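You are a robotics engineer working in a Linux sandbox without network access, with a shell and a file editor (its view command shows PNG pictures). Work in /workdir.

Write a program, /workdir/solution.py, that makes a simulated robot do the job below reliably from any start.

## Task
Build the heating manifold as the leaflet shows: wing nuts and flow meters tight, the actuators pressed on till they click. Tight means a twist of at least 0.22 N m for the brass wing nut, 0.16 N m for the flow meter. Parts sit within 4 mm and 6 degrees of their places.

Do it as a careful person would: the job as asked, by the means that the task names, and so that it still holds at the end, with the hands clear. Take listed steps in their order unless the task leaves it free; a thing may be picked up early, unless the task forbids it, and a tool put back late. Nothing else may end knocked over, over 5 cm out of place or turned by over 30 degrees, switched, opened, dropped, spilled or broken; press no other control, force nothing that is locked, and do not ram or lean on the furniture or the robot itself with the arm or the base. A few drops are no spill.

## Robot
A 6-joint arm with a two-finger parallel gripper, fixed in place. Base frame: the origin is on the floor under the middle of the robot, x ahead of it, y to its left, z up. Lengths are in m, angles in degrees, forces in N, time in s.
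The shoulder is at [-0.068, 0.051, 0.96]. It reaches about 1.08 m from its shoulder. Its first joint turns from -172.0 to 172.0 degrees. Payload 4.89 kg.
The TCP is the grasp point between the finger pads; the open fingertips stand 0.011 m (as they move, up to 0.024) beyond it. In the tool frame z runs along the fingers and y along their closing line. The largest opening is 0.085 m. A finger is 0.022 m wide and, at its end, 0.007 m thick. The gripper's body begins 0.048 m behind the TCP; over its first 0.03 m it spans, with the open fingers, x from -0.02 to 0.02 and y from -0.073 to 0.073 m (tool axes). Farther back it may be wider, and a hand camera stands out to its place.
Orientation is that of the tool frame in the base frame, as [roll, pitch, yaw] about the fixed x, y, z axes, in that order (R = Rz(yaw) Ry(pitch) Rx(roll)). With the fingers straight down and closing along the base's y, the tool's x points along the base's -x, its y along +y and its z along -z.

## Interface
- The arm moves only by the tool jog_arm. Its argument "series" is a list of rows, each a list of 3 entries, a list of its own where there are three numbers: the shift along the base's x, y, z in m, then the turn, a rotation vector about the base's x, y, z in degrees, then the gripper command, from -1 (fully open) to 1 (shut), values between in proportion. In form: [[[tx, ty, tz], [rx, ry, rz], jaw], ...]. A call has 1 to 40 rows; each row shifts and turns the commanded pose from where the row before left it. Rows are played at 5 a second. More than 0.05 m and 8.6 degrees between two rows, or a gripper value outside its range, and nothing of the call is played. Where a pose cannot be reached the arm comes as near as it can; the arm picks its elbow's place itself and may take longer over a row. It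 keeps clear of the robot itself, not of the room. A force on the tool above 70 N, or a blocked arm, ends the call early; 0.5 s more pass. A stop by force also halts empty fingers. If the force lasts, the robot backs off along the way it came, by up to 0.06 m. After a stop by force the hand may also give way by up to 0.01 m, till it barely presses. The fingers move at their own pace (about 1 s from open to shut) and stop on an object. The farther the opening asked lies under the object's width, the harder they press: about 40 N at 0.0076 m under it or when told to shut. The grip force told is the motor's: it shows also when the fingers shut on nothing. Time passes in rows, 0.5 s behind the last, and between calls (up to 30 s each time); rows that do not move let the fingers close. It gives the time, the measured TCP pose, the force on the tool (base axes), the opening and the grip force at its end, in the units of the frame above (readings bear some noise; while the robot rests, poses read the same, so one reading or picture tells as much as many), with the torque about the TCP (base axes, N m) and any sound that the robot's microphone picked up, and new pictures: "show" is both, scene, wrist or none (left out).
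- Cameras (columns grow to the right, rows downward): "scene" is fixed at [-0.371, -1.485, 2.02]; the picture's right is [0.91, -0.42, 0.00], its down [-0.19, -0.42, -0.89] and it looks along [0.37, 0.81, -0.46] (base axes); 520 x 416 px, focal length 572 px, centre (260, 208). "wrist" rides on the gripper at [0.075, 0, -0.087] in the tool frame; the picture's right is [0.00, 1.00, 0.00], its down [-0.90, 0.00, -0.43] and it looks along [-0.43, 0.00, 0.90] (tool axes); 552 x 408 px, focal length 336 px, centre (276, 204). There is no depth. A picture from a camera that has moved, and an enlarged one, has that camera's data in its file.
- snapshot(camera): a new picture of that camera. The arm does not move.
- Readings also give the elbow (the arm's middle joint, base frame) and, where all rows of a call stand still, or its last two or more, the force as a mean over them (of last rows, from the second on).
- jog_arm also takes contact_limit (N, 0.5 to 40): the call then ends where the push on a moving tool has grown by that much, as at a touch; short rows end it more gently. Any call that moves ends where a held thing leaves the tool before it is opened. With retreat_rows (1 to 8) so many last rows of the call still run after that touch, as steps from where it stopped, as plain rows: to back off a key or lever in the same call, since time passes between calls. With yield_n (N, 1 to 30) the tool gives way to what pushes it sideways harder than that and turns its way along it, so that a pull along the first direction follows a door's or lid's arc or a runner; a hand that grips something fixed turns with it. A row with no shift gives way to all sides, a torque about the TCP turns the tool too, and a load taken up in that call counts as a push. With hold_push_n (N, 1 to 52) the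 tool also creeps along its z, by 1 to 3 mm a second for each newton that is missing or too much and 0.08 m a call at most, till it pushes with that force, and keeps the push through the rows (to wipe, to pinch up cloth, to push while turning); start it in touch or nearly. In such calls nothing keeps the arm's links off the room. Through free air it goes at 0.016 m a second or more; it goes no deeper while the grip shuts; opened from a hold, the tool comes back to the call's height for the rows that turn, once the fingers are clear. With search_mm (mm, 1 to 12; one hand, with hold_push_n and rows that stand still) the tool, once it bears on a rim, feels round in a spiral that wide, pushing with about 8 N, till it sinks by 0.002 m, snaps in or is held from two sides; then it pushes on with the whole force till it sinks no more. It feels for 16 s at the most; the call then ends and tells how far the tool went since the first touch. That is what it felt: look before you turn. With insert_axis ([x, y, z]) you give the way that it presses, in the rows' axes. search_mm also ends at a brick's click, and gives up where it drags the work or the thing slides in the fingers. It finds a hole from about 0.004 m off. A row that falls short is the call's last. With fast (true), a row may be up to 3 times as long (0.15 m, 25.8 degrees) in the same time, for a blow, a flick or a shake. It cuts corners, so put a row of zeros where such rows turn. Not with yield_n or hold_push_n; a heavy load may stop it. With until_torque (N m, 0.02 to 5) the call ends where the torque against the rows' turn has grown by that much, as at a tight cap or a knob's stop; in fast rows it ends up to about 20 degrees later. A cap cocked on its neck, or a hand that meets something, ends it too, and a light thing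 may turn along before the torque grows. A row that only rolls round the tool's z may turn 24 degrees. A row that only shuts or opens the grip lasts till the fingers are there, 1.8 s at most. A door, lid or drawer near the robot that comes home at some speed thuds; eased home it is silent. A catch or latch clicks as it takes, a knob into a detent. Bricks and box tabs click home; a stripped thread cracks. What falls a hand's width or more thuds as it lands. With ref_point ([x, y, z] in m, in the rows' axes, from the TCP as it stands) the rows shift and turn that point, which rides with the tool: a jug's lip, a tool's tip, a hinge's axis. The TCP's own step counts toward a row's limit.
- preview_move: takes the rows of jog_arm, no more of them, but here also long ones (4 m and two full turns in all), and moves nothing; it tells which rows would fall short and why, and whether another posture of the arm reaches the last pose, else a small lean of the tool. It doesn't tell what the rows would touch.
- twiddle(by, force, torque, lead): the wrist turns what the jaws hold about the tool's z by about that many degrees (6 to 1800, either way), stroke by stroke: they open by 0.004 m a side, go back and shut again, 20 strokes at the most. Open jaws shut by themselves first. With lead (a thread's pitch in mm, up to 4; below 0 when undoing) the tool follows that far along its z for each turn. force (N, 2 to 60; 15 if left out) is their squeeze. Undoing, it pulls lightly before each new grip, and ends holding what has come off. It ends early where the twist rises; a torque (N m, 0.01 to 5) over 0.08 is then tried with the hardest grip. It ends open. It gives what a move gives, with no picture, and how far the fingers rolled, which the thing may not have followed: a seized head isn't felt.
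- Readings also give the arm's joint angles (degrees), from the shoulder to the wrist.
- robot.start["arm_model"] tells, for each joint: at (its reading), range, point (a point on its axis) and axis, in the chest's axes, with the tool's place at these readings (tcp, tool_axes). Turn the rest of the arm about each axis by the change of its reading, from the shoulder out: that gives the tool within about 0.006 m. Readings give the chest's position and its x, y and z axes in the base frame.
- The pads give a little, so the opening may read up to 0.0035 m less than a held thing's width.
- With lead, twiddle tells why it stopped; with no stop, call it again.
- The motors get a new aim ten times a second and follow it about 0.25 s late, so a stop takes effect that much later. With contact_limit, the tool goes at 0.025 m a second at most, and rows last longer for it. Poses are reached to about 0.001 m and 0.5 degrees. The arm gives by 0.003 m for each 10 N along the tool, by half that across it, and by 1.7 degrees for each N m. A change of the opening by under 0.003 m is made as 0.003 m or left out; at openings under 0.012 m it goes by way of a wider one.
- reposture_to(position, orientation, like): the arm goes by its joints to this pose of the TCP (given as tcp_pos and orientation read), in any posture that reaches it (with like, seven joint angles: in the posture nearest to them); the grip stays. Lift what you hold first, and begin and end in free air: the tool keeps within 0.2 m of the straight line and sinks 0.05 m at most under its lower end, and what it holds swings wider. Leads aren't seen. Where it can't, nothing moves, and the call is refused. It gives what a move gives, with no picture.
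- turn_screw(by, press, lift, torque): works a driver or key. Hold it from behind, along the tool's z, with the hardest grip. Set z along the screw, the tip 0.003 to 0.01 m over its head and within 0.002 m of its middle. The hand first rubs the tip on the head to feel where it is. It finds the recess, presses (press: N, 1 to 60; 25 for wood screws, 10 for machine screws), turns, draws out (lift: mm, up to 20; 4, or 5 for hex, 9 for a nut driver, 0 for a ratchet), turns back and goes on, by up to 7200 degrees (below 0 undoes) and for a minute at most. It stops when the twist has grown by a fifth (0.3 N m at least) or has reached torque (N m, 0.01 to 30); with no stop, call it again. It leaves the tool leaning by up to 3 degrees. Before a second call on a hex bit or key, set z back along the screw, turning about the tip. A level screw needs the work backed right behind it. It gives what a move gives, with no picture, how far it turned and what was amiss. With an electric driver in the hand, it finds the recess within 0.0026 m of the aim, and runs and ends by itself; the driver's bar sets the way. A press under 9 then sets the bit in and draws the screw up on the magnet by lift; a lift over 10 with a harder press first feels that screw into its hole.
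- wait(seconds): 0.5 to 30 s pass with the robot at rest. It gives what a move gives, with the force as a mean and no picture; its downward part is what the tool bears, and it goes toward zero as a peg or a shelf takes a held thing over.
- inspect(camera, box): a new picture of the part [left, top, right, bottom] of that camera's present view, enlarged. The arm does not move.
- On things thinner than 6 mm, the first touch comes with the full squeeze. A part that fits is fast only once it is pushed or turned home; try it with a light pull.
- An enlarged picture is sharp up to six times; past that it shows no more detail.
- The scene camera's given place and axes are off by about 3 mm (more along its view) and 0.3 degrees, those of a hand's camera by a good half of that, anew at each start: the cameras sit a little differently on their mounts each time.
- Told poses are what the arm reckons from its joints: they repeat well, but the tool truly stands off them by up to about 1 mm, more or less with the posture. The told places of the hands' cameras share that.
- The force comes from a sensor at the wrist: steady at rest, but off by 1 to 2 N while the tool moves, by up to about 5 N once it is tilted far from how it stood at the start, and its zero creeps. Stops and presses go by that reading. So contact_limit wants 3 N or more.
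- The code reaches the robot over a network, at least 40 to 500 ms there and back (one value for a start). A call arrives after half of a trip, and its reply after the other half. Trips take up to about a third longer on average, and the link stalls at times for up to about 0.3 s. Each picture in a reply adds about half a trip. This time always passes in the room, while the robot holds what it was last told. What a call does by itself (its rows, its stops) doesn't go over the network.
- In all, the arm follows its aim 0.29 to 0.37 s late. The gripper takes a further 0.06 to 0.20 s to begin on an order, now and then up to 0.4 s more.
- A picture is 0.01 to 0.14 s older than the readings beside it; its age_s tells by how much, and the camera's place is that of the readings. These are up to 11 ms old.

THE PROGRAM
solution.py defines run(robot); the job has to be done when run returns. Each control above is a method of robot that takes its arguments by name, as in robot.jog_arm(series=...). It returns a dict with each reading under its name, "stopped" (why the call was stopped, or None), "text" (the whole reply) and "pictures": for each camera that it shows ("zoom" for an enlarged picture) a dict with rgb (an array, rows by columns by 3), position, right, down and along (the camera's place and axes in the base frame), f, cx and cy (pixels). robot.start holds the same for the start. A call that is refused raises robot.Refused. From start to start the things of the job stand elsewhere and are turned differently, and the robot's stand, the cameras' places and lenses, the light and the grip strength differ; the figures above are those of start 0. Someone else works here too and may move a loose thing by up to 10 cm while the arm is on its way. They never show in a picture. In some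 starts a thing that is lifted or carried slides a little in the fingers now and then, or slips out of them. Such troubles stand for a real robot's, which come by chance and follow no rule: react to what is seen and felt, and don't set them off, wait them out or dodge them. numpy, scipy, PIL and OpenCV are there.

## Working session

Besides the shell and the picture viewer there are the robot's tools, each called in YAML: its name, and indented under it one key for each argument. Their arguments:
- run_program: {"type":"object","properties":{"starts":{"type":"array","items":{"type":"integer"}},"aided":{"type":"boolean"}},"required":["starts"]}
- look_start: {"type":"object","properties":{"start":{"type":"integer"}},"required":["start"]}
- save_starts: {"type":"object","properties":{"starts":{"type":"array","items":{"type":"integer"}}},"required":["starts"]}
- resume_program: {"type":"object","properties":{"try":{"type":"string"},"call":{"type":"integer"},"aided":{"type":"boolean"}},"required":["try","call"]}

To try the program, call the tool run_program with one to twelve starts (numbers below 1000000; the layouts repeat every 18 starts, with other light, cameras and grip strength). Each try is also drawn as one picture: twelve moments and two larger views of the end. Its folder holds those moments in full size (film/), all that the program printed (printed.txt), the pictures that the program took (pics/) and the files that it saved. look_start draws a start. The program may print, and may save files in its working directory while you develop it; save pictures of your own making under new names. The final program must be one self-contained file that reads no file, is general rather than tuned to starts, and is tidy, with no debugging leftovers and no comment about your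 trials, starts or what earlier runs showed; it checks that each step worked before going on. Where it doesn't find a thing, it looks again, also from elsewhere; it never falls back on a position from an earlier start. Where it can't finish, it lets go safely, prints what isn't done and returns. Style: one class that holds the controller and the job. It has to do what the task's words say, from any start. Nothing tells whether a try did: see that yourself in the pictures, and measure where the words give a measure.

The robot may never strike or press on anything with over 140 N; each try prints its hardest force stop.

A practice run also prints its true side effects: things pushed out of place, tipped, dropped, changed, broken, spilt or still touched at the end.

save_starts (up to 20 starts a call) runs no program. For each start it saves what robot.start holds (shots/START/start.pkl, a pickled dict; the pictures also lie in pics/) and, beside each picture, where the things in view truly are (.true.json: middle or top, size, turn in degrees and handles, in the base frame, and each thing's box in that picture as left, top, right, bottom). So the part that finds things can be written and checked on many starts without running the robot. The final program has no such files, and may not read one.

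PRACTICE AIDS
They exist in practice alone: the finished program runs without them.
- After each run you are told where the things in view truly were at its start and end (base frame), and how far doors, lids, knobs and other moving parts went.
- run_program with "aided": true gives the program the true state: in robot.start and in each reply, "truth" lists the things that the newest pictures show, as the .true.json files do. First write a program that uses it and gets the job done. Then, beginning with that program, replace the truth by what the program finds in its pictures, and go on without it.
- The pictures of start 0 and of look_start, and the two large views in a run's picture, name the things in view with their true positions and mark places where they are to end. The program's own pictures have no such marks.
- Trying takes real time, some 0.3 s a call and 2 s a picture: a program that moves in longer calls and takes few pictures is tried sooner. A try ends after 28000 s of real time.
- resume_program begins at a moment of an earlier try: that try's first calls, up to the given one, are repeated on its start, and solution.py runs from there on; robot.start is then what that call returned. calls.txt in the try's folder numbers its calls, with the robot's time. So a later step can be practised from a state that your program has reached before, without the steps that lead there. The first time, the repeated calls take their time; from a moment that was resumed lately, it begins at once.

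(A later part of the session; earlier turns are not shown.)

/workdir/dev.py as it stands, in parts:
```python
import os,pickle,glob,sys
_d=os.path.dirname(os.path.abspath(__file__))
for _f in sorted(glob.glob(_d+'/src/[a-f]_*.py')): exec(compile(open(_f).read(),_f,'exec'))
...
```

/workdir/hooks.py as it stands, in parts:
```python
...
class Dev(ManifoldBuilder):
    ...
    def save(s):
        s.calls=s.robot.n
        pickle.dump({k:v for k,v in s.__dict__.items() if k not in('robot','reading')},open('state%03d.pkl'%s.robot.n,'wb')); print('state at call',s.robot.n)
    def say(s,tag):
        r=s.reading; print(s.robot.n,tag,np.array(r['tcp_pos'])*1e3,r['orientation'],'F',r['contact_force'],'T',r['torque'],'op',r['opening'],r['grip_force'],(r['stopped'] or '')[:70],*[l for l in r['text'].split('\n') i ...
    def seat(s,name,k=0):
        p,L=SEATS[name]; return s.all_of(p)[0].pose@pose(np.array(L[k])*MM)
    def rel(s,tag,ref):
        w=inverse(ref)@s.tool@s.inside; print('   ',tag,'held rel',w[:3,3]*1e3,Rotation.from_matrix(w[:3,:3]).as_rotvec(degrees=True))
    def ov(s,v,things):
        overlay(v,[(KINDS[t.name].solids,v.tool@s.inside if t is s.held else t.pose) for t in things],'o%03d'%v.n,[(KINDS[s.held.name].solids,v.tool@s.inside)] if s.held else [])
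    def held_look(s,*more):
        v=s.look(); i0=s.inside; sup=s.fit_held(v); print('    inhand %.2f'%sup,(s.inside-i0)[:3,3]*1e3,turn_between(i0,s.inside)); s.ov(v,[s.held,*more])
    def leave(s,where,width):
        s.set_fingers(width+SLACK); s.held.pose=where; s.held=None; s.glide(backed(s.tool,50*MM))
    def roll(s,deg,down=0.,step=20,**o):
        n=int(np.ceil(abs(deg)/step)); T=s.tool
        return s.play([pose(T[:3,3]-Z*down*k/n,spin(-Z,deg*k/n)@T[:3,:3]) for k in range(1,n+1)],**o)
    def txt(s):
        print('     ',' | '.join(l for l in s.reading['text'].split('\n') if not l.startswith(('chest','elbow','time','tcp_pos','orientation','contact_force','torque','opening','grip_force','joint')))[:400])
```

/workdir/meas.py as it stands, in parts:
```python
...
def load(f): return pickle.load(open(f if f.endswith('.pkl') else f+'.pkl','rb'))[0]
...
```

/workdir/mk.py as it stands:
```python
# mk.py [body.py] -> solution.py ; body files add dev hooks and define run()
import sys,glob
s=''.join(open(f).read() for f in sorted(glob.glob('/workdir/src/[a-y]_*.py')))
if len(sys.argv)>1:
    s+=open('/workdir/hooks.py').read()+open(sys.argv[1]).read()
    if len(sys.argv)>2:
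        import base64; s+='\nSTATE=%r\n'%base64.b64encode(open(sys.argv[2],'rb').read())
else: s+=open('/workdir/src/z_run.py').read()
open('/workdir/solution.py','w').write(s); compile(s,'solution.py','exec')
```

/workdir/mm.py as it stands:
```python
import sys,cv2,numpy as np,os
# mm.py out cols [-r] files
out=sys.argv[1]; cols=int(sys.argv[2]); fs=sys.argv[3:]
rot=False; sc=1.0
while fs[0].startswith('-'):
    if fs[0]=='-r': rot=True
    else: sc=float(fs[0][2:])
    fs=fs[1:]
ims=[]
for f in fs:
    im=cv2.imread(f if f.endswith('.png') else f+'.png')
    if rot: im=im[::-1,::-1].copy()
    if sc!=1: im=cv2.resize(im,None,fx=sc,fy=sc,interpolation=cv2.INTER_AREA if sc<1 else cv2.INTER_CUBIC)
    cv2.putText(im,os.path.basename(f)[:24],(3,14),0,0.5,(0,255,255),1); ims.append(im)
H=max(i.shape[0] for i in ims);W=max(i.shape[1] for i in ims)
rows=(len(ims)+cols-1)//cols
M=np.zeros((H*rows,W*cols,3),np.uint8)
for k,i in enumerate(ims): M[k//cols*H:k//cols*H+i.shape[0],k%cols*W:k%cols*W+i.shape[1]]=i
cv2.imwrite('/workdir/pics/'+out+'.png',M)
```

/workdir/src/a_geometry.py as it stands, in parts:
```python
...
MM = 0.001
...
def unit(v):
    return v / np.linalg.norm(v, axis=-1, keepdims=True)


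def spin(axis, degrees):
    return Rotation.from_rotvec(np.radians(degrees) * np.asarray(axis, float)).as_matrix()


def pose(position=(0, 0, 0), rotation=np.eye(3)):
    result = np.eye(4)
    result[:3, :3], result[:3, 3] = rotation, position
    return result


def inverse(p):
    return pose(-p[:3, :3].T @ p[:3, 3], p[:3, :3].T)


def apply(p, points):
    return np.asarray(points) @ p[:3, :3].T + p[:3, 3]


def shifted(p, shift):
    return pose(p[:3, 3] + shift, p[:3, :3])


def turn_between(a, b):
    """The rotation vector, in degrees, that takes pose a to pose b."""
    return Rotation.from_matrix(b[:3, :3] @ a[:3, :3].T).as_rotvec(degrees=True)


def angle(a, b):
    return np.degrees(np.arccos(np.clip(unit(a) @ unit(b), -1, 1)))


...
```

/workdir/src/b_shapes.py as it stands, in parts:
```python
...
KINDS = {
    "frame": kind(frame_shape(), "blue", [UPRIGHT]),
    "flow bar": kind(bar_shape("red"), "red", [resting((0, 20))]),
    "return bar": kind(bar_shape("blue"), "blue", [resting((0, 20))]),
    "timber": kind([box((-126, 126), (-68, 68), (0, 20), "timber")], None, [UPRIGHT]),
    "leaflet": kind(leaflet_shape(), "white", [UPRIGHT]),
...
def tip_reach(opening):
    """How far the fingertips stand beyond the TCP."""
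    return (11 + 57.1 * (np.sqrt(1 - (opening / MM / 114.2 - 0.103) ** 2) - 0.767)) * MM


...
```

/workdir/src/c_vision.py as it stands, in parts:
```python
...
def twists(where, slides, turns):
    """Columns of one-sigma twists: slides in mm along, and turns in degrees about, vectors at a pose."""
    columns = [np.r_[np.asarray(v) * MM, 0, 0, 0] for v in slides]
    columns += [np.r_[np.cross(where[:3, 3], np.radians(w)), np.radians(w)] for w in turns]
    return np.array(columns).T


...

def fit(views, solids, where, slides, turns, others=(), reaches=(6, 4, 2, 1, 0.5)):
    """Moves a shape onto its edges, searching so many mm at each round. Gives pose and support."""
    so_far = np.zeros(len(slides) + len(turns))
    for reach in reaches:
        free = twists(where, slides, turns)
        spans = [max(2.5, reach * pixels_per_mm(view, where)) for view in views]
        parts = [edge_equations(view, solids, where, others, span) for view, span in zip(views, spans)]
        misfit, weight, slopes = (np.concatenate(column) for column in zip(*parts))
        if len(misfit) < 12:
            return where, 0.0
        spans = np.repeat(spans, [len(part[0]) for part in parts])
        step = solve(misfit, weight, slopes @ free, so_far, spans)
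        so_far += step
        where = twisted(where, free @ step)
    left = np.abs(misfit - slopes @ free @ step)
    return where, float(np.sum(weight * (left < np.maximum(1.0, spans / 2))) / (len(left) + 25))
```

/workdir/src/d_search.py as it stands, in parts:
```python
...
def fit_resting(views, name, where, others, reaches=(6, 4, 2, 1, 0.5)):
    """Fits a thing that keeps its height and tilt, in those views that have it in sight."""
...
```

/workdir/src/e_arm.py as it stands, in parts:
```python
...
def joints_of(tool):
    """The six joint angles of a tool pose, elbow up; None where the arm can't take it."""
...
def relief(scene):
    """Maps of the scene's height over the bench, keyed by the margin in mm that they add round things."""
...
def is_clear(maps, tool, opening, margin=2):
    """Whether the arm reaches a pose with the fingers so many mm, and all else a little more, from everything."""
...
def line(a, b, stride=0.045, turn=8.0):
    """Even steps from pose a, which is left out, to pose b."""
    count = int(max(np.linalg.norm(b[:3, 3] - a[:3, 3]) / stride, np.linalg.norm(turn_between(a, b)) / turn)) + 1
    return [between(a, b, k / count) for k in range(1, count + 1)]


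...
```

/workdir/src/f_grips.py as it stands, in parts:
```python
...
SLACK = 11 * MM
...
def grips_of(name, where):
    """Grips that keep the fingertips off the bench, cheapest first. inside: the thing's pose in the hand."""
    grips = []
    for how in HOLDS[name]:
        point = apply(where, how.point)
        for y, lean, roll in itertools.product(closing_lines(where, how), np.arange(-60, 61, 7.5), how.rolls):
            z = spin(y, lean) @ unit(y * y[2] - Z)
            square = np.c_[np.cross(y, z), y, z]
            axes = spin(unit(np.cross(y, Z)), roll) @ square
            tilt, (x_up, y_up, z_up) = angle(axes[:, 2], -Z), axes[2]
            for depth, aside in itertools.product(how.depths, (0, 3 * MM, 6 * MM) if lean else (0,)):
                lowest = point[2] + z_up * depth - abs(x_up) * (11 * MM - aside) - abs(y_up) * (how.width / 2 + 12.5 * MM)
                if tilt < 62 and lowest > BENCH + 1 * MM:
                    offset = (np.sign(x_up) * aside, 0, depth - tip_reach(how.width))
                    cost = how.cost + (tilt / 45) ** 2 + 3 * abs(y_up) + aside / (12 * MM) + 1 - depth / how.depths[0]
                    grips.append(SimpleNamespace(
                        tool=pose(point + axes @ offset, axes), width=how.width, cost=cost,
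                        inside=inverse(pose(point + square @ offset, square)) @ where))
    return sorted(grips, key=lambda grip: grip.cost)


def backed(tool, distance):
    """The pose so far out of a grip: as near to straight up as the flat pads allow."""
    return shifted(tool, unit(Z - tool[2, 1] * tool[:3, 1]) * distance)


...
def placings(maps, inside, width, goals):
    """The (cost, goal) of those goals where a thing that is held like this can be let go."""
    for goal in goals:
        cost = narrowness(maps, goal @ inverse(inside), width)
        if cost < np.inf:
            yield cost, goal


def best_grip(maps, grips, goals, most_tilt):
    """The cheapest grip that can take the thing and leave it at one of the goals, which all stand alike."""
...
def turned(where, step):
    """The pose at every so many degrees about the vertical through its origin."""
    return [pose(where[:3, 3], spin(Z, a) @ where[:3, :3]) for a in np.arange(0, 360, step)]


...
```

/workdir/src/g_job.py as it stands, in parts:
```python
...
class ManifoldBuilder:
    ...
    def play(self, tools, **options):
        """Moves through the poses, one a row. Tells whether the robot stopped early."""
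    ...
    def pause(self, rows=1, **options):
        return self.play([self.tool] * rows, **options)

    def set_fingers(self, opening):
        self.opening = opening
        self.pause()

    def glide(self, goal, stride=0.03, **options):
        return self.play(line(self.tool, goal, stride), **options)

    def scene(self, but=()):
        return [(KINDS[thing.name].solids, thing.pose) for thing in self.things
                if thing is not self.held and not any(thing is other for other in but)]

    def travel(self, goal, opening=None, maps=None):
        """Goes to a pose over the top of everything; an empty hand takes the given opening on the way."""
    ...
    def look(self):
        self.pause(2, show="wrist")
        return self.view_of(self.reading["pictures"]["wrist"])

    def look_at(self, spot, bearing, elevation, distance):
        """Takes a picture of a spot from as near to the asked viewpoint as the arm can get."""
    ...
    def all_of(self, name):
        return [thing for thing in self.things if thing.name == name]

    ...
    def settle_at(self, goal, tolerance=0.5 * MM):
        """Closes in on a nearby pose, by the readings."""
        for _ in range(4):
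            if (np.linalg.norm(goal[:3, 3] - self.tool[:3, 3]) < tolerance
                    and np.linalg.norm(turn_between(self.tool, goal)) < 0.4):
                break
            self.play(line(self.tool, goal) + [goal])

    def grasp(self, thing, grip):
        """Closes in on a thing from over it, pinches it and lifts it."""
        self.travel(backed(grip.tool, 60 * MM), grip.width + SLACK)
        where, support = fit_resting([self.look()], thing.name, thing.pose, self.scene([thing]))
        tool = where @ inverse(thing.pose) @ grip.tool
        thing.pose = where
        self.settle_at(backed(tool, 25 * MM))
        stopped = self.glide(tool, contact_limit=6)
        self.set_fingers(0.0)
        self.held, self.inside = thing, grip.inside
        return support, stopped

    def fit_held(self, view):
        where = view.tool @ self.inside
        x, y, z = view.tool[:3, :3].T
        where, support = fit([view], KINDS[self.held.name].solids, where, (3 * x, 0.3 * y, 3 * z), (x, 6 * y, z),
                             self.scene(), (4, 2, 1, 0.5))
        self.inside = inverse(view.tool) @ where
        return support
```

resume_program:
  try: "012_start0"
  call: 145

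```text
start 0: the program ran to its end; ended at 428 s after 9 calls; force stops 0; side effects: none; picture: runs/013_start0/film.png
truly, at the start (base frame, m): manifold frame middle [0.552, 0.66, 0.785], turned -51.0 degrees; flow bar middle [0.401, 0.459, 0.78], turned -46.0 degrees; return bar middle [0.457, 0.514, 0.78], turned -46.0 degrees; bar clamp middle [0.593, 0.342, 0.75], turned 133.0 degrees; bar clamp middle [0.644, 0.246, 0.75], turned -145.0 degrees; lock ring middle [0.424, 0.863, 0.747], turned 125.0 degrees; lock ring middle [0.215, 0.605, 0.747], turned 64.0 degrees; lock ring middle [0.256, 0.643, 0.747], turned -46.0 degrees; brass wing nut middle [0.712, 0.296, 0.748], turned 146.0 degrees; flow meter middle [0.284, 0.737, 0.752], turned -113.0 degrees; valve actuator middle [0.703, 0.443, 0.761], turned -110.0 degrees; flow meter middle [0.188, 0.711, 0.752], turned 168.0 degrees; valve actuator middle [0.77, 0.334, 0.761], turned 71.0 degrees; valve actuator middle [0.861, 0.29, 0.761], turned 128.0 degrees; valve actuator middle [0.886, 0.453, 0.761], turned 37.0 degrees; timber rest middle [0.44, 0.474, 0.75], turned -46.0 degrees
truly, at the end (base frame, m): manifold frame middle [0.551, 0.66, 0.785], turned -51.0 degrees; flow bar middle [0.576, 0.701, 0.794], turned -51.0 degrees; return bar middle [0.505, 0.646, 0.794], turned -51.0 degrees; bar clamp middle [0.636, 0.554, 0.809], turned -51.0 degrees; bar clamp middle [0.466, 0.765, 0.809], turned 129.0 degrees; lock ring middle [0.424, 0.863, 0.747], turned 125.0 degrees; lock ring middle [0.215, 0.605, 0.747], turned 64.0 degrees; lock ring middle [0.256, 0.643, 0.747], turned -46.0 degrees; brass wing nut middle [0.466, 0.765, 0.832], turned 147.0 degrees; brass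 wing nut middle [0.712, 0.296, 0.748], turned 146.0 degrees; flow meter middle [0.284, 0.737, 0.752], turned -113.0 degrees; valve actuator middle [0.703, 0.443, 0.761], turned -110.0 degrees; valve actuator middle [0.77, 0.334, 0.761], turned 71.0 degrees; flow meter middle [0.492, 0.947, 0.752], turned 60.0 degrees; valve actuator middle [0.861, 0.29, 0.761], turned 128.0 degrees; valve actuator middle [0.886, 0.453, 0.761], turned 37.0 degrees
146 open [466.3 764.7 856.1] [179.8, -0.1, 58.0] F [-0.3, -0.1, -0.2] T [0.02, -0.03, 0.0] op 0.0485 0.1 
[53.2, 60.5, 0.0, 40.0, 100.5, 90.2, 175.2]
148 back [466.2 764.8 855.8] [179.7, 0.0, -122.0] F [0.3, -0.8, -0.2] T [0.13, 0.05, 0.0] op 0.0485 0.1 
[53.0, 60.6, 0.0, 39.9, 100.4, 89.7, -5.0]
150 shut [466.5 764.7 856. ] [179.7, 0.0, -122.0] F [0.3, -0.8, -0.1] T [0.12, 0.04, -0.01] op 0.0384 39.1 
151 tw [466.7 764.8 855.7] [179.3, -0.6, -122.1] F [0.1, -0.5, 0.0] T [0.08, 0.02, 0.01] op 0.0571 0.0 
      mean force: [0.17, -0.66, 0.13] | fingers rolled: 720.0 | strokes: 6
367.6 [52.9, 61.0, 0.0, 38.8, 99.2, 89.3, -5.0]
153 tw [466.8 764.5 854.7] [179.1, -0.3, -122.7] F [-0.5, -0.7, 0.5] T [0.1, -0.09, 0.0] op 0.0576 0.0 
      mean force: [-0.23, -0.77, 0.28] | fingers rolled: 720.0 | strokes: 6
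426.5 [52.9, 60.8, 0.0, 39.5, 99.9, 89.2, -4.4]
```

```bash
cd /workdir; python3 mm.py a 3 -r -s0.8 runs/013_start0/v*.png; grep -A1 twiddle runs/013_start0/log.txt | cut -c1-700
```

```text
151 twiddle {'by': 720, 'force': 15, 'torque': 0.3, 'lead': 1.25}
    -> time: 367.6 | tcp_pos: [0.4667, 0.7648, 0.8557] | orientation: [179.3, -0.6, -122.1] | contact_force: [0.1, -0.5, 0.0] | mean force: [0.17, -0.66, 0.13] | torque: [0.08, 0.02, 0.01] | opening: 0.0571 | grip_force: 0.0 | joint angles: [52.9, 61.0, 0.0, 38.8, 99.2, 89.3, -5.0] | fingers rolled: 720.0 | strokes: 6
--
153 twiddle {'by': 720, 'force': 15, 'torque': 0.3, 'lead': 1.25}
    -> time: 426.5 | tcp_pos: [0.4668, 0.7645, 0.8547] | orientation: [179.1, -0.3, -122.7] | contact_force: [-0.5, -0.7, 0.5] | mean force: [-0.23, -0.77, 0.28] | torque: [0.1, -0.09, 0.0] | opening: 0.0576 | grip_force: 0.0 | joint angles: [52.9, 60.8, 0.0, 39.5, 99.9, 89.2, -4.4] | fingers rolled: 720.0 | strokes: 6
```

View /workdir/pics/a.png

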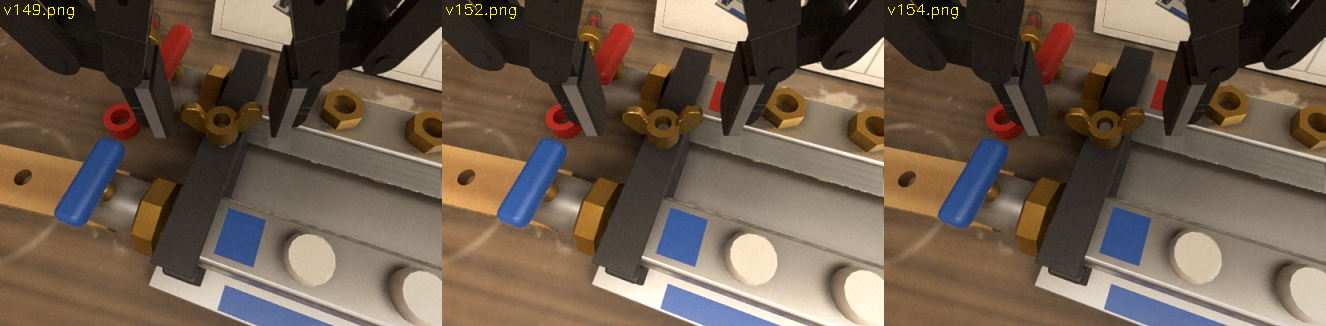

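```bash
cd /workdir; cat > body.py <<'EOF'
def run(robot):
    b=Dev(robot)
    b.set_fingers(48*MM); b.roll(-270,step=23); b.roll(90); b.pause()
    for k in range(20):
        b.set_fingers(0.)
        st=b.roll(180,down=.625*MM,step=12,until_torque=.1)
        if k%3==0 or st: b.say('turn%d'%k)
        if st: break
        b.set_fingers(48*MM); b.roll(-180,step=23)
    b.save()
    b.pause(2); b.say('still')
    for k in range(12):
        b.roll(4,step=2); b.pause(2); r=b.reading; print(k,r['orientation'][2],r['torque'][2],r['contact_force'][2],end=' | ')
        if abs(r['torque'][2])>.45: break
    print(); b.txt()
    b.set_fingers(48*MM); b.look()
EOF
python3 mk.py body.py runs/012_start0/state145.pkl
```

```text
(no output)
```

resume_program:
  try: "012_start0"
  call: 145

```text
start 0: the program ran to its end; ended at 466 s after 77 calls; force stops 0; side effects: none; picture: runs/014_start0/film.png
truly, at the start (base frame, m): manifold frame middle [0.552, 0.66, 0.785], turned -51.0 degrees; flow bar middle [0.401, 0.459, 0.78], turned -46.0 degrees; return bar middle [0.457, 0.514, 0.78], turned -46.0 degrees; bar clamp middle [0.593, 0.342, 0.75], turned 133.0 degrees; bar clamp middle [0.644, 0.246, 0.75], turned -145.0 degrees; lock ring middle [0.424, 0.863, 0.747], turned 125.0 degrees; lock ring middle [0.215, 0.605, 0.747], turned 64.0 degrees; lock ring middle [0.256, 0.643, 0.747], turned -46.0 degrees; brass wing nut middle [0.712, 0.296, 0.748], turned 146.0 degrees; flow meter middle [0.284, 0.737, 0.752], turned -113.0 degrees; valve actuator middle [0.703, 0.443, 0.761], turned -110.0 degrees; flow meter middle [0.188, 0.711, 0.752], turned 168.0 degrees; valve actuator middle [0.77, 0.334, 0.761], turned 71.0 degrees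; valve actuator middle [0.861, 0.29, 0.761], turned 128.0 degrees; valve actuator middle [0.886, 0.453, 0.761], turned 37.0 degrees; timber rest middle [0.44, 0.474, 0.75], turned -46.0 degrees
truly, at the end (base frame, m): manifold frame middle [0.551, 0.66, 0.785], turned -51.0 degrees; flow bar middle [0.576, 0.701, 0.794], turned -51.0 degrees; return bar middle [0.505, 0.646, 0.794], turned -51.0 degrees; bar clamp middle [0.636, 0.554, 0.809], turned -51.0 degrees; bar clamp middle [0.466, 0.765, 0.809], turned 129.0 degrees; lock ring middle [0.424, 0.863, 0.747], turned 125.0 degrees; lock ring middle [0.215, 0.605, 0.747], turned 64.0 degrees; lock ring middle [0.256, 0.643, 0.747], turned -46.0 degrees; brass wing nut middle [0.467, 0.765, 0.83], turned -92.0 degrees; brass wing nut middle [0.712, 0.296, 0.748], turned 146.0 degrees; flow meter middle [0.284, 0.737, 0.752], turned -113.0 degrees; valve actuator middle [0.703, 0.443, 0.761], turned -110.0 degrees; valve actuator middle [0.77, 0.334, 0.761], turned 71.0 degrees; flow meter middle [0.492, 0.947, 0.752], turned 60.0 degrees; valve actuator middle [0.861, 0.29, 0.761], turned 128.0 degrees; valve actuator middle [0.886, 0.453, 0.761], turned 37.0 degrees
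151 turn0 [466.3 764.5 855.2] [180.0, 0.2, 57.9] F [-2.2, -4.7, 1.4] T [0.18, 0.16, 0.02] op 0.0384 39.0 
163 turn3 [466.1 764.2 855.3] [180.0, 0.1, 57.9] F [-1.4, -5.0, 0.2] T [0.13, 0.01, 0.03] op 0.0389 39.4 
175 turn6 [466.  764.  855.3] [-180.0, 0.1, 57.7] F [-0.6, -3.6, -0.1] T [0.04, 0.0, 0.03] op 0.0389 39.0 
187 turn9 [466.3 764.4 855.6] [-180.0, 0.2, 57.7] F [-1.7, -4.2, -0.2] T [0.01, -0.03, 0.05] op 0.0389 38.3 
195 turn11 [466.9 764.9 855.8] [179.7, 0.0, -140.9] F [-0.5, -0.3, 0.5] T [-0.03, -0.26, -0.13] op 0.0384 38.7 stopped in row 3: the torque grew by the amount asked; the commanded p
state at call 195
196 still [466.9 764.9 855.9] [179.7, -0.1, -140.5] F [-0.7, 0.5, 0.1] T [-0.13, -0.28, 0.06] op 0.0384 38.9 
0 -144.4 0.09 0.5 | 1 -148.2 0.04 0.7 | 2 -152.3 0.09 0.5 | 3 -156.3 0.03 4.0 | 4 -160.0 0.11 3.8 | 5 -164.0 0.12 2.5 | 6 -168.2 0.14 4.2 | 7 -172.0 0.25 3.6 | 8 -175.8 0.37 1.8 | 9 180.0 0.31 2.0 | 10 176.1 0.29 1.5 | 11 172.0 0.19 6.8 | 
      mean force: [-0.14, -1.0, 5.29]
```

```bash
cd /workdir; cat > lg.py <<'EOF'
import sys,re
L=open(f'runs/{sys.argv[1]}/log.txt').read().split('\n'); a,b=int(sys.argv[2]),int(sys.argv[3])
for h,t in zip(L[::2],L[1::2]):
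    n=int(h.split()[0])
    if a<=n<=b:
        h=re.sub(r"array|'|jog_arm |[{}()]|np.float64| {2,}",'',h); h=re.sub(r'\s+',' ',h)
        t=t.replace('    -> ','')
        for x,y in(('time: ','t'),('tcp_pos: ',''),('orientation: ',''),('contact_force: ','F'),('torque: ','T'),('opening: ','o'),('grip_force: ','g'),(' | ',' '),(', ',','),('; the commanded pose now lies on the row\'s line,as far along as the tool got',''),('the force on the tool changed by as much as was asked','TOUCH'),('; the commanded pose is now the measured one','')): t=t.replace(x,y)
        t=re.sub(r'joint angles: \[[^]]*\]|mean force: \[[^]]*\]','',t)
        print(h,'=>',t[:260])
EOF
python3 lg.py 014_start0 149 157; python3 lg.py 014_start0 192 199;  python3 lg.py 014_start0 210 222
```

```text
149 rows: 1, d: [0., 0., 0.], r: [0., 0., 0.], jaw: -0.13 => t312.4 [0.4665,0.7649,0.8556] [-179.9,-0.1,-122.0] F[0.3,-0.4,0.0]  T[0.06,0.05,0.01] o0.0485 g0.1  joints allow a turn about the tool's z of: [180.0,-170.0]
150 rows: 1, d: [0., 0., 0.], r: [0., 0., 0.], jaw: 1.0 => t314.7 [0.4666,0.7648,0.8558] [-179.9,-0.1,-122.0] F[-0.1,-0.4,-0.4]  T[0.07,0.01,-0.01] o0.0384 g38.9  joints allow a turn about the tool's z of: [180.0,-170.0]
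151 until_torque: 0.1, rows: 15, d: [ 0.,0., -0.62], r: [-0.,-0., -180.], jaw: 1.0 => t319.4 [0.4663,0.7645,0.8552] [180.0,0.2,57.9] F[-2.2,-4.7,1.4] T[0.18,0.16,0.02] o0.0384 g39.0  joints allow a turn about the tool's z of: [0.0,-350.0]
152 rows: 1, d: [0., 0., 0.], r: [0., 0., 0.], jaw: -0.13 => t321.1 [0.4664,0.7645,0.8552] [-179.9,0.2,57.8] F[-0.5,-0.7,0.7]  T[0.1,-0.07,-0.01] o0.0485 g0.1  joints allow a turn about the tool's z of: [0.0,-350.0]
153 rows: 8, d: [0., 0., 0.], r: [ -0.,-0., 180.], jaw: -0.13 => t323.6 [0.4667,0.7653,0.8553] [179.9,-0.2,-122.0] F[-0.2,-0.7,-0.1] T[0.11,-0.02,0.0] o0.0485 g0.0  joints allow a turn about the tool's z of: [180.0,-170.0]
154 rows: 1, d: [0., 0., 0.], r: [0., 0., 0.], jaw: 1.0 => t325.8 [0.4668,0.7653,0.8556] [179.9,-0.2,-122.1] F[-0.1,-0.7,-0.3]  T[0.1,-0.02,0.0] o0.0384 g38.8  joints allow a turn about the tool's z of: [180.0,-170.0]
155 until_torque: 0.1, rows: 15, d: [ 0.,0., -0.62], r: [-0.,0., -180.], jaw: 1.0 => t330.1 [0.466,0.7642,0.855] [179.9,0.2,57.7] F[-2.0,-4.5,-0.4] T[0.09,-0.03,0.03] o0.0384 g38.8  joints allow a turn about the tool's z of: [0.0,-350.0]
156 rows: 1, d: [0., 0., 0.], r: [0., 0., 0.], jaw: -0.13 => t332.0 [0.466,0.7642,0.855] [179.9,0.2,57.6] F[0.0,-0.5,0.1]  T[0.09,0.0,0.01] o0.0485 g0.1  joints allow a turn about the tool's z of: [0.0,-350.0]
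157 rows: 8, d: [0., 0., 0.], r: [ -0.,0., 180.], jaw: -0.13 => t334.7 [0.4664,0.7652,0.8556] [179.8,-0.1,-122.1] F[-0.1,-0.6,0.3] T[0.11,0.0,-0.01] o0.0485 g0.1  joints allow a turn about the tool's z of: [180.0,-170.0]
192 rows: 1, d: [0., 0., 0.], r: [0., 0., 0.], jaw: -0.13 => t423.9 [0.4665,0.7649,0.8562] [-180.0,-0.3,58.0] F[0.3,-0.5,0.0]  T[0.08,0.08,0.0] o0.0485 g0.1  joints allow a turn about the tool's z of: [0.0,-350.0]
193 rows: 8, d: [0., 0., 0.], r: [ -0.,0., 180.], jaw: -0.13 => t426.4 [0.4666,0.7652,0.8558] [179.7,-0.1,-121.9] F[0.4,-0.9,0.3] T[0.14,0.05,0.0] o0.0485 g0.0  joints allow a turn about the tool's z of: [180.0,-170.0]
194 rows: 1, d: [0., 0., 0.], r: [0., 0., 0.], jaw: 1.0 => t428.5 [0.4668,0.765,0.8559] [179.7,-0.1,-122.0] F[0.1,-0.8,0.3]  T[0.12,0.01,0.0] o0.0384 g38.4  joints allow a turn about the tool's z of: [180.0,-170.0]
195 until_torque: 0.1, rows: 15, d: [ 0.,0., -0.62], r: [-0.,-0., -180.], jaw: 1.0 => t429.9 [0.4669,0.7649,0.8558] [179.7,0.0,-140.9] F[-0.5,-0.3,0.5] T[-0.03,-0.26,-0.13] o0.0384 g38.7  joints allow a turn about the tool's z of: [160.0,-180.0] stopped in row 3: the torque grew by the amount asked
196 rows: 2, d: [0., 0., 0.], r: [0., 0., 0.], jaw: 1.0 => t431.4 [0.4669,0.7649,0.8559] [179.7,-0.1,-140.5] F[-0.7,0.5,0.1]  T[-0.13,-0.28,0.06] o0.0384 g38.9  joints allow a turn about the tool's z of: [160.0,-180.0]
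197 rows: 2, d: [0., 0., 0.], r: [ 0., -0., -4.], jaw: 1.0 => t432.7 [0.4669,0.7649,0.8559] [179.7,-0.1,-144.0] F[0.8,-2.5,1.2] T[0.23,0.06,0.15] o0.0384 g38.3  joints allow a turn about the tool's z of: [150.0,-190.0]
198 rows: 2, d: [0., 0., 0.], r: [0., 0., 0.], jaw: 1.0 => t434.0 [0.4669,0.7648,0.856] [179.7,0.0,-144.4] F[-0.5,0.9,0.5]  T[-0.03,-0.14,0.09] o0.0384 g38.3  joints allow a turn about the tool's z of: [150.0,-190.0]
199 rows: 2, d: [0., 0., 0.], r: [ 0.,0., -4.], jaw: 1.0 => t435.3 [0.4669,0.7648,0.8561] [179.7,0.0,-147.9] F[0.7,-2.5,0.9] T[0.22,0.07,0.13] o0.0384 g39.0  joints allow a turn about the tool's z of: [150.0,-190.0]
210 rows: 2, d: [0., 0., 0.], r: [0., 0., 0.], jaw: 1.0 => t449.6 [0.467,0.7646,0.8568] [179.8,0.0,-168.2] F[-0.5,-2.4,4.2]  T[0.4,0.11,0.14] o0.0384 g38.7  joints allow a turn about the tool's z of: [130.0,-210.0]
211 rows: 2, d: [0., 0., 0.], r: [-0.,0., -4.], jaw: 1.0 => t450.9 [0.4668,0.7646,0.8569] [179.9,0.0,-171.6] F[0.1,-0.4,3.3] T[0.13,0.04,0.47] o0.0379 g38.6  joints allow a turn about the tool's z of: [130.0,-220.0]
212 rows: 2, d: [0., 0., 0.], r: [0., 0., 0.], jaw: 1.0 => t452.2 [0.4668,0.7646,0.8569] [179.9,0.0,-172.0] F[0.1,-0.4,3.6]  T[0.18,0.01,0.25] o0.0379 g38.4  joints allow a turn about the tool's z of: [130.0,-220.0]
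213 rows: 2, d: [0., 0., 0.], r: [-0., -0., -4.], jaw: 1.0 => t453.5 [0.4667,0.7646,0.857] [179.9,0.0,-175.3] F[-0.4,-1.1,3.7] T[0.16,0.0,0.47] o0.0379 g38.1  joints allow a turn about the tool's z of: [120.0,-220.0]
214 rows: 2, d: [0., 0., 0.], r: [0., 0., 0.], jaw: 1.0 => t454.9 [0.4667,0.7646,0.857] [179.9,0.1,-175.8] F[0.8,1.0,1.8]  T[0.24,-0.05,0.37] o0.0379 g37.8  joints allow a turn about the tool's z of: [120.0,-220.0]
215 rows: 2, d: [0., 0., 0.], r: [-0.,0., -4.], jaw: 1.0 => t456.2 [0.4666,0.7646,0.8571] [180.0,0.1,-179.5] F[0.6,0.1,3.6] T[0.02,0.09,0.51] o0.0379 g38.0  joints allow a turn about the tool's z of: [120.0,-220.0]
216 rows: 2, d: [0., 0., 0.], r: [0., 0., 0.], jaw: 1.0 => t457.5 [0.4666,0.7645,0.8572] [179.9,0.1,180.0] F[1.1,1.8,2.0]  T[0.11,-0.02,0.31] o0.0379 g37.8  joints allow a turn about the tool's z of: [120.0,-220.0]
217 rows: 2, d: [0., 0., 0.], r: [ 0.,0., -4.], jaw: 1.0 => t458.8 [0.4665,0.7646,0.8573] [-180.0,0.1,176.6] F[-0.7,-1.5,4.1] T[0.05,0.05,0.5] o0.0379 g37.4  joints allow a turn about the tool's z of: [110.0,-230.0]
218 rows: 2, d: [0., 0., 0.], r: [0., 0., 0.], jaw: 1.0 => t460.1 [0.4666,0.7646,0.8573] [180.0,0.1,176.1] F[0.8,1.7,1.5]  T[-0.12,-0.03,0.29] o0.0379 g37.7  joints allow a turn about the tool's z of: [110.0,-230.0]
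219 rows: 2, d: [0., 0., 0.], r: [-0.,0., -4.], jaw: 1.0 => t461.4 [0.4665,0.7647,0.8576] [180.0,0.1,172.4] F[0.1,-0.9,5.1] T[0.15,0.02,0.42] o0.0379 g37.1  joints allow a turn about the tool's z of: [110.0,-230.0]
220 rows: 2, d: [0., 0., 0.], r: [0., 0., 0.], jaw: 1.0 => t462.7 [0.4665,0.7647,0.8576] [-180.0,0.1,172.0] F[-0.8,-2.2,6.8]  T[-0.04,0.11,0.19] o0.0379 g36.5  joints allow a turn about the tool's z of: [110.0,-230.0]
221 rows: 1, d: [0., 0., 0.], r: [0., 0., 0.], jaw: -0.13 => t464.8 [0.4665,0.7646,0.8577] [-180.0,0.1,172.0] F[0.0,-0.9,0.1]  T[0.12,-0.01,0.02] o0.0487 g0.1  joints allow a turn about the tool's z of: [110.0,-230.0]
222 show: wrist, rows: 2, d: [0., 0., 0.], r: [0., 0., 0.], jaw: -0.13 => t466.1 [0.4665,0.7647,0.8577] [-180.0,0.1,172.0] F[0.2,-1.1,0.4]  T[0.15,0.03,0.01] o0.0487 g0.0  joints allow a turn about the tool's z of: [110.0,-230.0]
```

```bash
cd /workdir
python3 lg.py 014_start0 200 209 | cut -c1-170 | awk '{print $1,$(NF-11),$(NF-10),$(NF-9),$(NF-8)}' | head -0; python3 lg.py 014_start0 200 209 | grep -o "^[0-9]*\|\[[-0-9.,]*\] F.* o0.0[0-9]*" | paste - -
python3 - <<'EOF'
s=open('src/g_job.py').read()
i=s.index('    def grasp(self')
s=s[:i]+'''    def grasp(self, thing, grip):
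        """Closes in on a thing from over it and pinches it."""
        self.travel(backed(grip.tool, 60 * MM), grip.width + SLACK)
        where, support = fit_resting([self.look()], thing.name, thing.pose, self.scene([thing]))
        tool = where @ inverse(thing.pose) @ grip.tool
        thing.pose = where
        self.settle_at(backed(tool, 25 * MM))
        stopped = self.glide(tool, contact_limit=6)
        self.set_fingers(0.0)
        miss = inverse(self.tool) @ tool
        self.held = thing
        self.inside = pose(miss[:3, 3] * (1, 0, 1), spin(Y, turn_between(np.eye(4), miss)[1])) @ grip.inside
        self.upward, self.pinch = self.tool[2, :3], grip.pinch
        return support, stopped

    def fit_held(self, view):
        """Corrects the held thing's pose in the hand, in the ways that one picture can tell."""
        pinch = apply(self.inside, self.pinch)
        across = unit(np.cross(Y, pinch - self.mount[:3, 3]))
        way = across - 0.75 * (across @ self.upward) * self.upward
        x, y, z = view.tool[:3, :3].T
        centred = pose(pinch)
        solids = KINDS[self.held.name].solids
        where, support = fit([view], solids, view.tool @ self.inside, (3 * view.tool[:3, :3] @ unit(way), 0.3 * y),
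                             (0.1 * x, 0.5 * y, 0.1 * z), self.scene(), (4, 2, 1, 0.5), self.pinch)
        self.inside = inverse(view.tool) @ where
        return support
'''.replace("        centred = pose(pinch)\n","")
open('src/g_job.py','w').write(s)
s=open('src/c_vision.py').read()
s=s.replace("others=(), reaches=(6, 4, 2, 1, 0.5)):\n    \"\"\"Moves","others=(), reaches=(6, 4, 2, 1, 0.5), pivot=(0, 0, 0)):\n    \"\"\"Moves")
s=s.replace("        free = twists(where, slides, turns)\n","        free = twists(where @ pose(pivot), slides, turns)\n")
open('src/c_vision.py','w').write(s)
s=open('src/f_grips.py').read()
s=s.replace("width=how.width, cost=cost,","width=how.width, pinch=how.point, cost=cost,")
open('src/f_grips.py','w').write(s)
import pickle
exec(open('dev.py').read().replace("os.path.abspath(__file__)","'/workdir/x'"))
S=pickle.load(open('runs/014_start0/state195.pkl','rb')); S['calls']=222; S['held'].pose=S['S']; S['held'].fitted=True; S['held']=None; S['opening']=.048; pickle.dump(S,open('runs/014_start0/state222.pkl','wb'))
EOF
cat > body.py <<'EOF'
def run(robot):
    b=Dev(robot); b.glide(backed(b.tool,50*MM))
    bar=b.all_of('flow bar')[0]
    v=b.look_at(bar.pose[:3,3],b.ahead,70,.3); w,sup=fit([v],KINDS[bar.name].solids,bar.pose,(3*bar.pose[:3,0],bar.pose[:3,1]),(.5*Z,),b.scene([bar])); print('bar',sup,(inverse(bar.pose)@w)[:3,3]*1e3); bar.pose=w
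    name='meter'; th=b.all_of(name)[0]; S=b.seat(name,0); maps=relief(b.scene([th])); goals=turned(S,15)
    g=best_grip(maps,grips_of(name,th.pose),goals,65); S=next(placings(maps,g.inside,g.width,goals))[1]
    print(b.grasp(th,g),g.inside[:3,3]*1e3,angle(g.tool[:3,2],-Z)); b.say('closed')
    b.glide(backed(b.tool,50*MM)); b.held_look()
    b.travel(shifted(S,Z*30*MM)@inverse(b.inside)); b.held_look(bar)
    b.settle_at(shifted(S,Z*11*MM)@inverse(b.inside)); b.rel('low',S); b.S=S; b.save()
    b.glide(shifted(S,-Z*3*MM)@inverse(b.inside),contact_limit=4); b.say('down'); b.rel('down',S)
    b.pause(3,hold_push_n=10,search_mm=4,insert_axis=[0,0,-1]); b.say('search'); b.txt(); b.rel('s',S)
    b.held_look(bar); w=b.tool@b.inside; b.save()
    b.leave(w,g.width); b.ov(b.look(),[th,bar])
    v=b.look_at(w[:3,3],b.ahead,45,.25); b.ov(v,[th,bar]); b.save()
EOF
python3 mk.py body.py runs/014_start0/state222.pkl
```

```text
200	[179.6,0.0,-148.2] F[0.6,-2.3,0.7]  T[0.06,-0.02,0.04] o0.0384
201	[179.6,0.0,-152.1] F[0.3,-2.8,1.1] T[0.19,0.01,0.21] o0.0384
202	[179.6,0.0,-152.3] F[-0.2,-0.6,0.5]  T[-0.15,-0.24,0.09] o0.0384
203	[179.6,0.1,-156.0] F[0.2,-0.4,2.0] T[-0.08,-0.14,0.24] o0.0384
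204	[179.6,0.1,-156.3] F[-0.2,-1.7,4.0]  T[0.44,0.2,0.03] o0.0384
205	[179.7,0.1,-159.7] F[0.2,-2.7,4.3] T[0.35,0.19,0.2] o0.0384
206	[179.7,0.2,-160.0] F[0.5,-1.7,3.8]  T[-0.12,0.01,0.11] o0.0384
207	[179.8,0.2,-163.7] F[0.1,-0.9,3.8] T[0.17,0.04,0.32] o0.0384
208	[179.8,0.2,-164.0] F[0.3,1.2,2.5]  T[-0.2,-0.17,0.12] o0.0384
209	[179.8,0.0,-167.7] F[0.3,-0.6,3.1] T[0.08,0.06,0.41] o0.0384
```

resume_program:
  try: "014_start0"
  call: 222

```text
start 0: the program ran to its end; ended at 518 s after 27 calls; force stops 0; side effects: none; picture: runs/015_start0/film.png
truly, at the start (base frame, m): manifold frame middle [0.552, 0.66, 0.785], turned -51.0 degrees; flow bar middle [0.401, 0.459, 0.78], turned -46.0 degrees; return bar middle [0.457, 0.514, 0.78], turned -46.0 degrees; bar clamp middle [0.593, 0.342, 0.75], turned 133.0 degrees; bar clamp middle [0.644, 0.246, 0.75], turned -145.0 degrees; lock ring middle [0.424, 0.863, 0.747], turned 125.0 degrees; lock ring middle [0.215, 0.605, 0.747], turned 64.0 degrees; lock ring middle [0.256, 0.643, 0.747], turned -46.0 degrees; brass wing nut middle [0.712, 0.296, 0.748], turned 146.0 degrees; flow meter middle [0.284, 0.737, 0.752], turned -113.0 degrees; valve actuator middle [0.703, 0.443, 0.761], turned -110.0 degrees; flow meter middle [0.188, 0.711, 0.752], turned 168.0 degrees; valve actuator middle [0.77, 0.334, 0.761], turned 71.0 degrees; valve actuator middle [0.861, 0.29, 0.761], turned 128.0 degrees; valve actuator middle [0.886, 0.453, 0.761], turned 37.0 degrees; timber rest middle [0.44, 0.474, 0.75], turned -46.0 degrees
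truly, at the end (base frame, m): manifold frame middle [0.551, 0.66, 0.785], turned -51.0 degrees; flow bar middle [0.576, 0.701, 0.794], turned -51.0 degrees; return bar middle [0.505, 0.646, 0.794], turned -51.0 degrees; bar clamp middle [0.636, 0.554, 0.809], turned -51.0 degrees; bar clamp middle [0.466, 0.765, 0.809], turned 129.0 degrees; lock ring middle [0.424, 0.863, 0.747], turned 125.0 degrees; lock ring middle [0.215, 0.605, 0.747], turned 64.0 degrees; lock ring middle [0.256, 0.643, 0.747], turned -46.0 degrees; brass wing nut middle [0.466, 0.765, 0.83], turned -92.0 degrees; brass wing nut middle [0.712, 0.296, 0.748], turned 146.0 degrees; flow meter middle [0.284, 0.737, 0.752], turned -113.0 degrees; valve actuator middle [0.703, 0.443, 0.761], turned -110.0 degrees; flow meter middle [0.54, 0.746, 0.848], turned -162.0 degrees; valve actuator middle [0.77, 0.334, 0.761], turned 71.0 degrees; flow meter middle [0.492, 0.947, 0.752], turned 60.0 degrees; valve actuator middle [0.861, 0.29, 0.761], turned 128.0 degrees
bar 0.7422908809629462 [-0.1   0.09  0.  ]
(0.5111111111111111, False) [12.78  0.   28.02] 45.0
233 closed [188.  708.5 767. ] [-179.8, -45.3, -90.6] F [3.3, -0.6, 3.3] T [0.37, 0.37, -0.26] op 0.0257 40.0 
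    inhand 0.72 [ 0.02  0.04 -0.1 ] [ 0.    0.31 -0.  ]
    inhand 0.58 [ 0.08 -0.27  0.11] [-0.   -0.1   0.01]
    low held rel [ 0.68 -0.03  9.84] [ 0.01 -0.18 -0.  ]
state at call 241
242 down [530.5 733.8 843.9] [-179.6, 52.9, -125.7] F [-1.8, -2.5, -0.8] T [0.3, -0.27, -0.01] op 0.0257 39.8 stopped in row 1: the force on the tool changed by as much as was aske
    down held rel [ 0.13 -0.04  5.85] [0.01 0.24 0.04]
243 search [530.3 733.7 843.7] [-179.4, 53.4, -125.8] F [-1.8, -1.3, 0.2] T [0.27, -0.26, -0.01] op 0.0257 39.8 stopped in row 3: it sank and bears again, or is held from two sides; 
      mean force: [-1.92, -1.88, 6.35] | the tool went since the first touch: [-0.0001, 0.0, -0.0001] | stopped in row 3: it sank and bears again, or is held from two sides; the commanded pose is now the measured one
    s held rel [ 0.11 -0.08  5.78] [-0.49  0.35 -0.22]
    inhand 0.58 [-0.04  0.03 -0.07] [-0.01  0.07  0.01]
state at call 244
state at call 249
```

```bash
cd /workdir; python3 mm.py a 3 -s0.9 runs/015_start0/o*.png
```

```text
(no output)
```

View /workdir/pics/a.png

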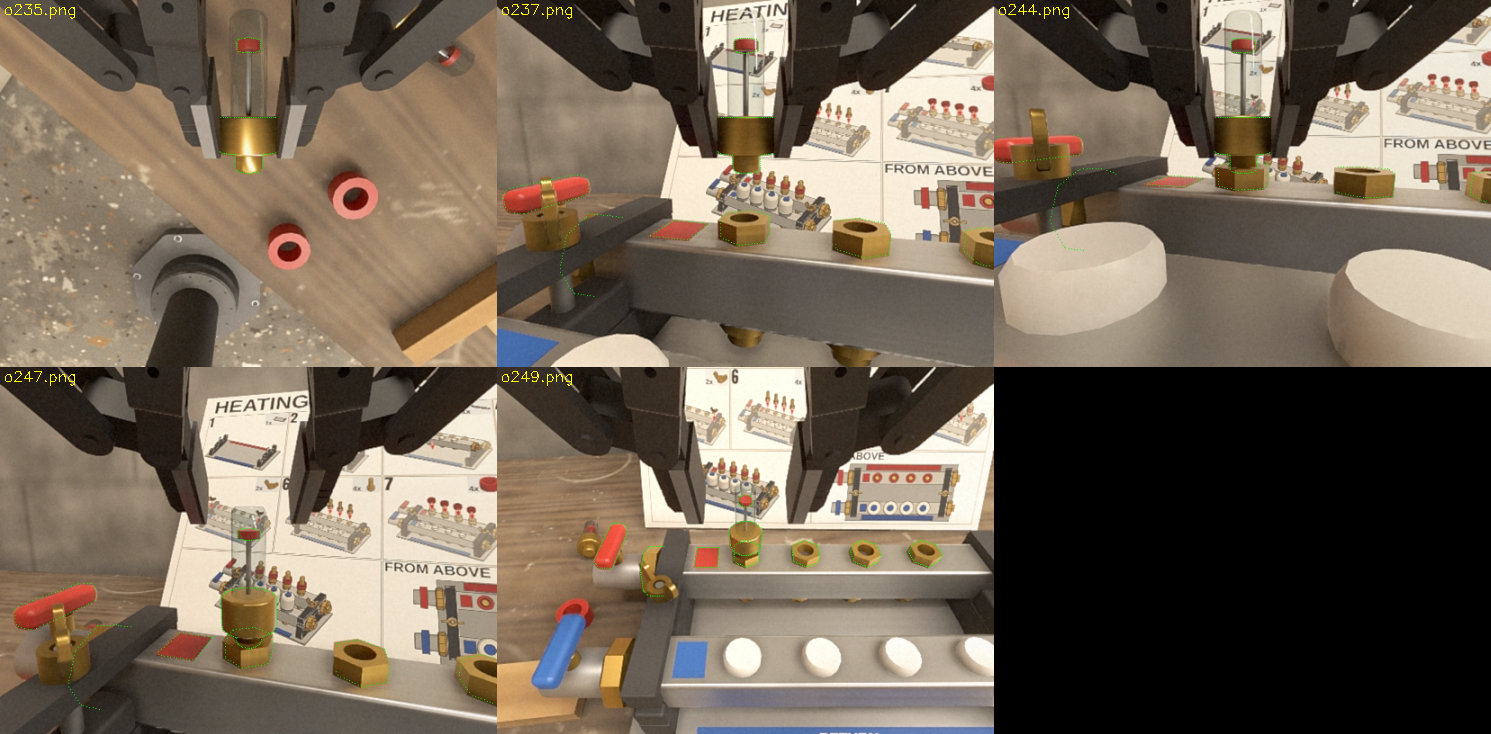

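```bash
cd /workdir; cat > body.py <<'EOF'
def run(robot):
    b=Dev(robot); bar=b.all_of('flow bar')[0]
    name='meter'; th=b.all_of(name)[0]; S=b.seat(name,0); maps=relief(b.scene([th]))
    def tool(z,yaw): return pose(S[:3,3]+Z*(z+10.5*MM+tip_reach(25.4*MM)),spin(Z,yaw)@np.diag([1,-1,-1]))
    y0=b.ahead+90
    y0=min((y0,y0+180),key=lambda y:abs(joints_of(tool(0,y))[5]))
    print('clear',[int(is_clear(maps,tool(0,y0+d),33*MM)) for d in range(-90,91,15)],joints_of(tool(0,y0)))
    z=5.8*MM
    b.travel(tool(z+75*MM,y0+60),36*MM); b.ov(b.look(),[th,bar]); b.settle_at(tool(z+50*MM,y0+60)); b.glide(tool(z,y0+60),contact_limit=5); b.say('down')
    for k in range(24):
        b.set_fingers(0.)
        st=b.roll(120,down=.4*MM,step=12,until_torque=.1)
        if k%3==0 or st: b.say('turn%d'%k)
        if st: break
        z-=.4*MM
        b.set_fingers(34*MM); b.play(line(b.tool,tool(max(z,0),y0+60),turn=8))
        if k%6==5: b.ov(b.look(),[bar])
    b.save()
    for k in range(14):
        b.roll(3,step=1.5); r=b.reading; print(k,r['orientation'][2],r['torque'][2],r['contact_force'][2],end=' | ')
        if abs(r['torque'][2])>.36: break
    print(); b.txt()
    b.set_fingers(34*MM); b.ov(b.look(),[bar]); th.pose=S; th.fitted=True; b.glide(backed(b.tool,70*MM)); b.save()
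    name='ring'; th=b.all_of(name)[0]; S=b.seat(name,0); maps=relief(b.scene([th])); goals=turned(S,15)
    g=best_grip(maps,grips_of(name,th.pose),goals,35); S=next(placings(maps,g.inside,g.width,goals))[1]
    print(b.grasp(th,g),g.inside[:3,3]*1e3,angle(g.tool[:3,2],-Z)); b.say('closed')
    b.glide(backed(b.tool,50*MM))
    b.travel(shifted(S,Z*60*MM)@inverse(b.inside)); b.held_look(bar)
    b.settle_at(shifted(S,Z*44*MM)@inverse(b.inside)); b.rel('low',S); b.S=S; b.save()
    b.glide(shifted(S,-Z*3*MM)@inverse(b.inside),contact_limit=4); b.say('down'); b.rel('down',S)
    b.held_look(bar); b.save()
EOF
python3 mk.py body.py runs/015_start0/state249.pkl
```

```text
(no output)
```

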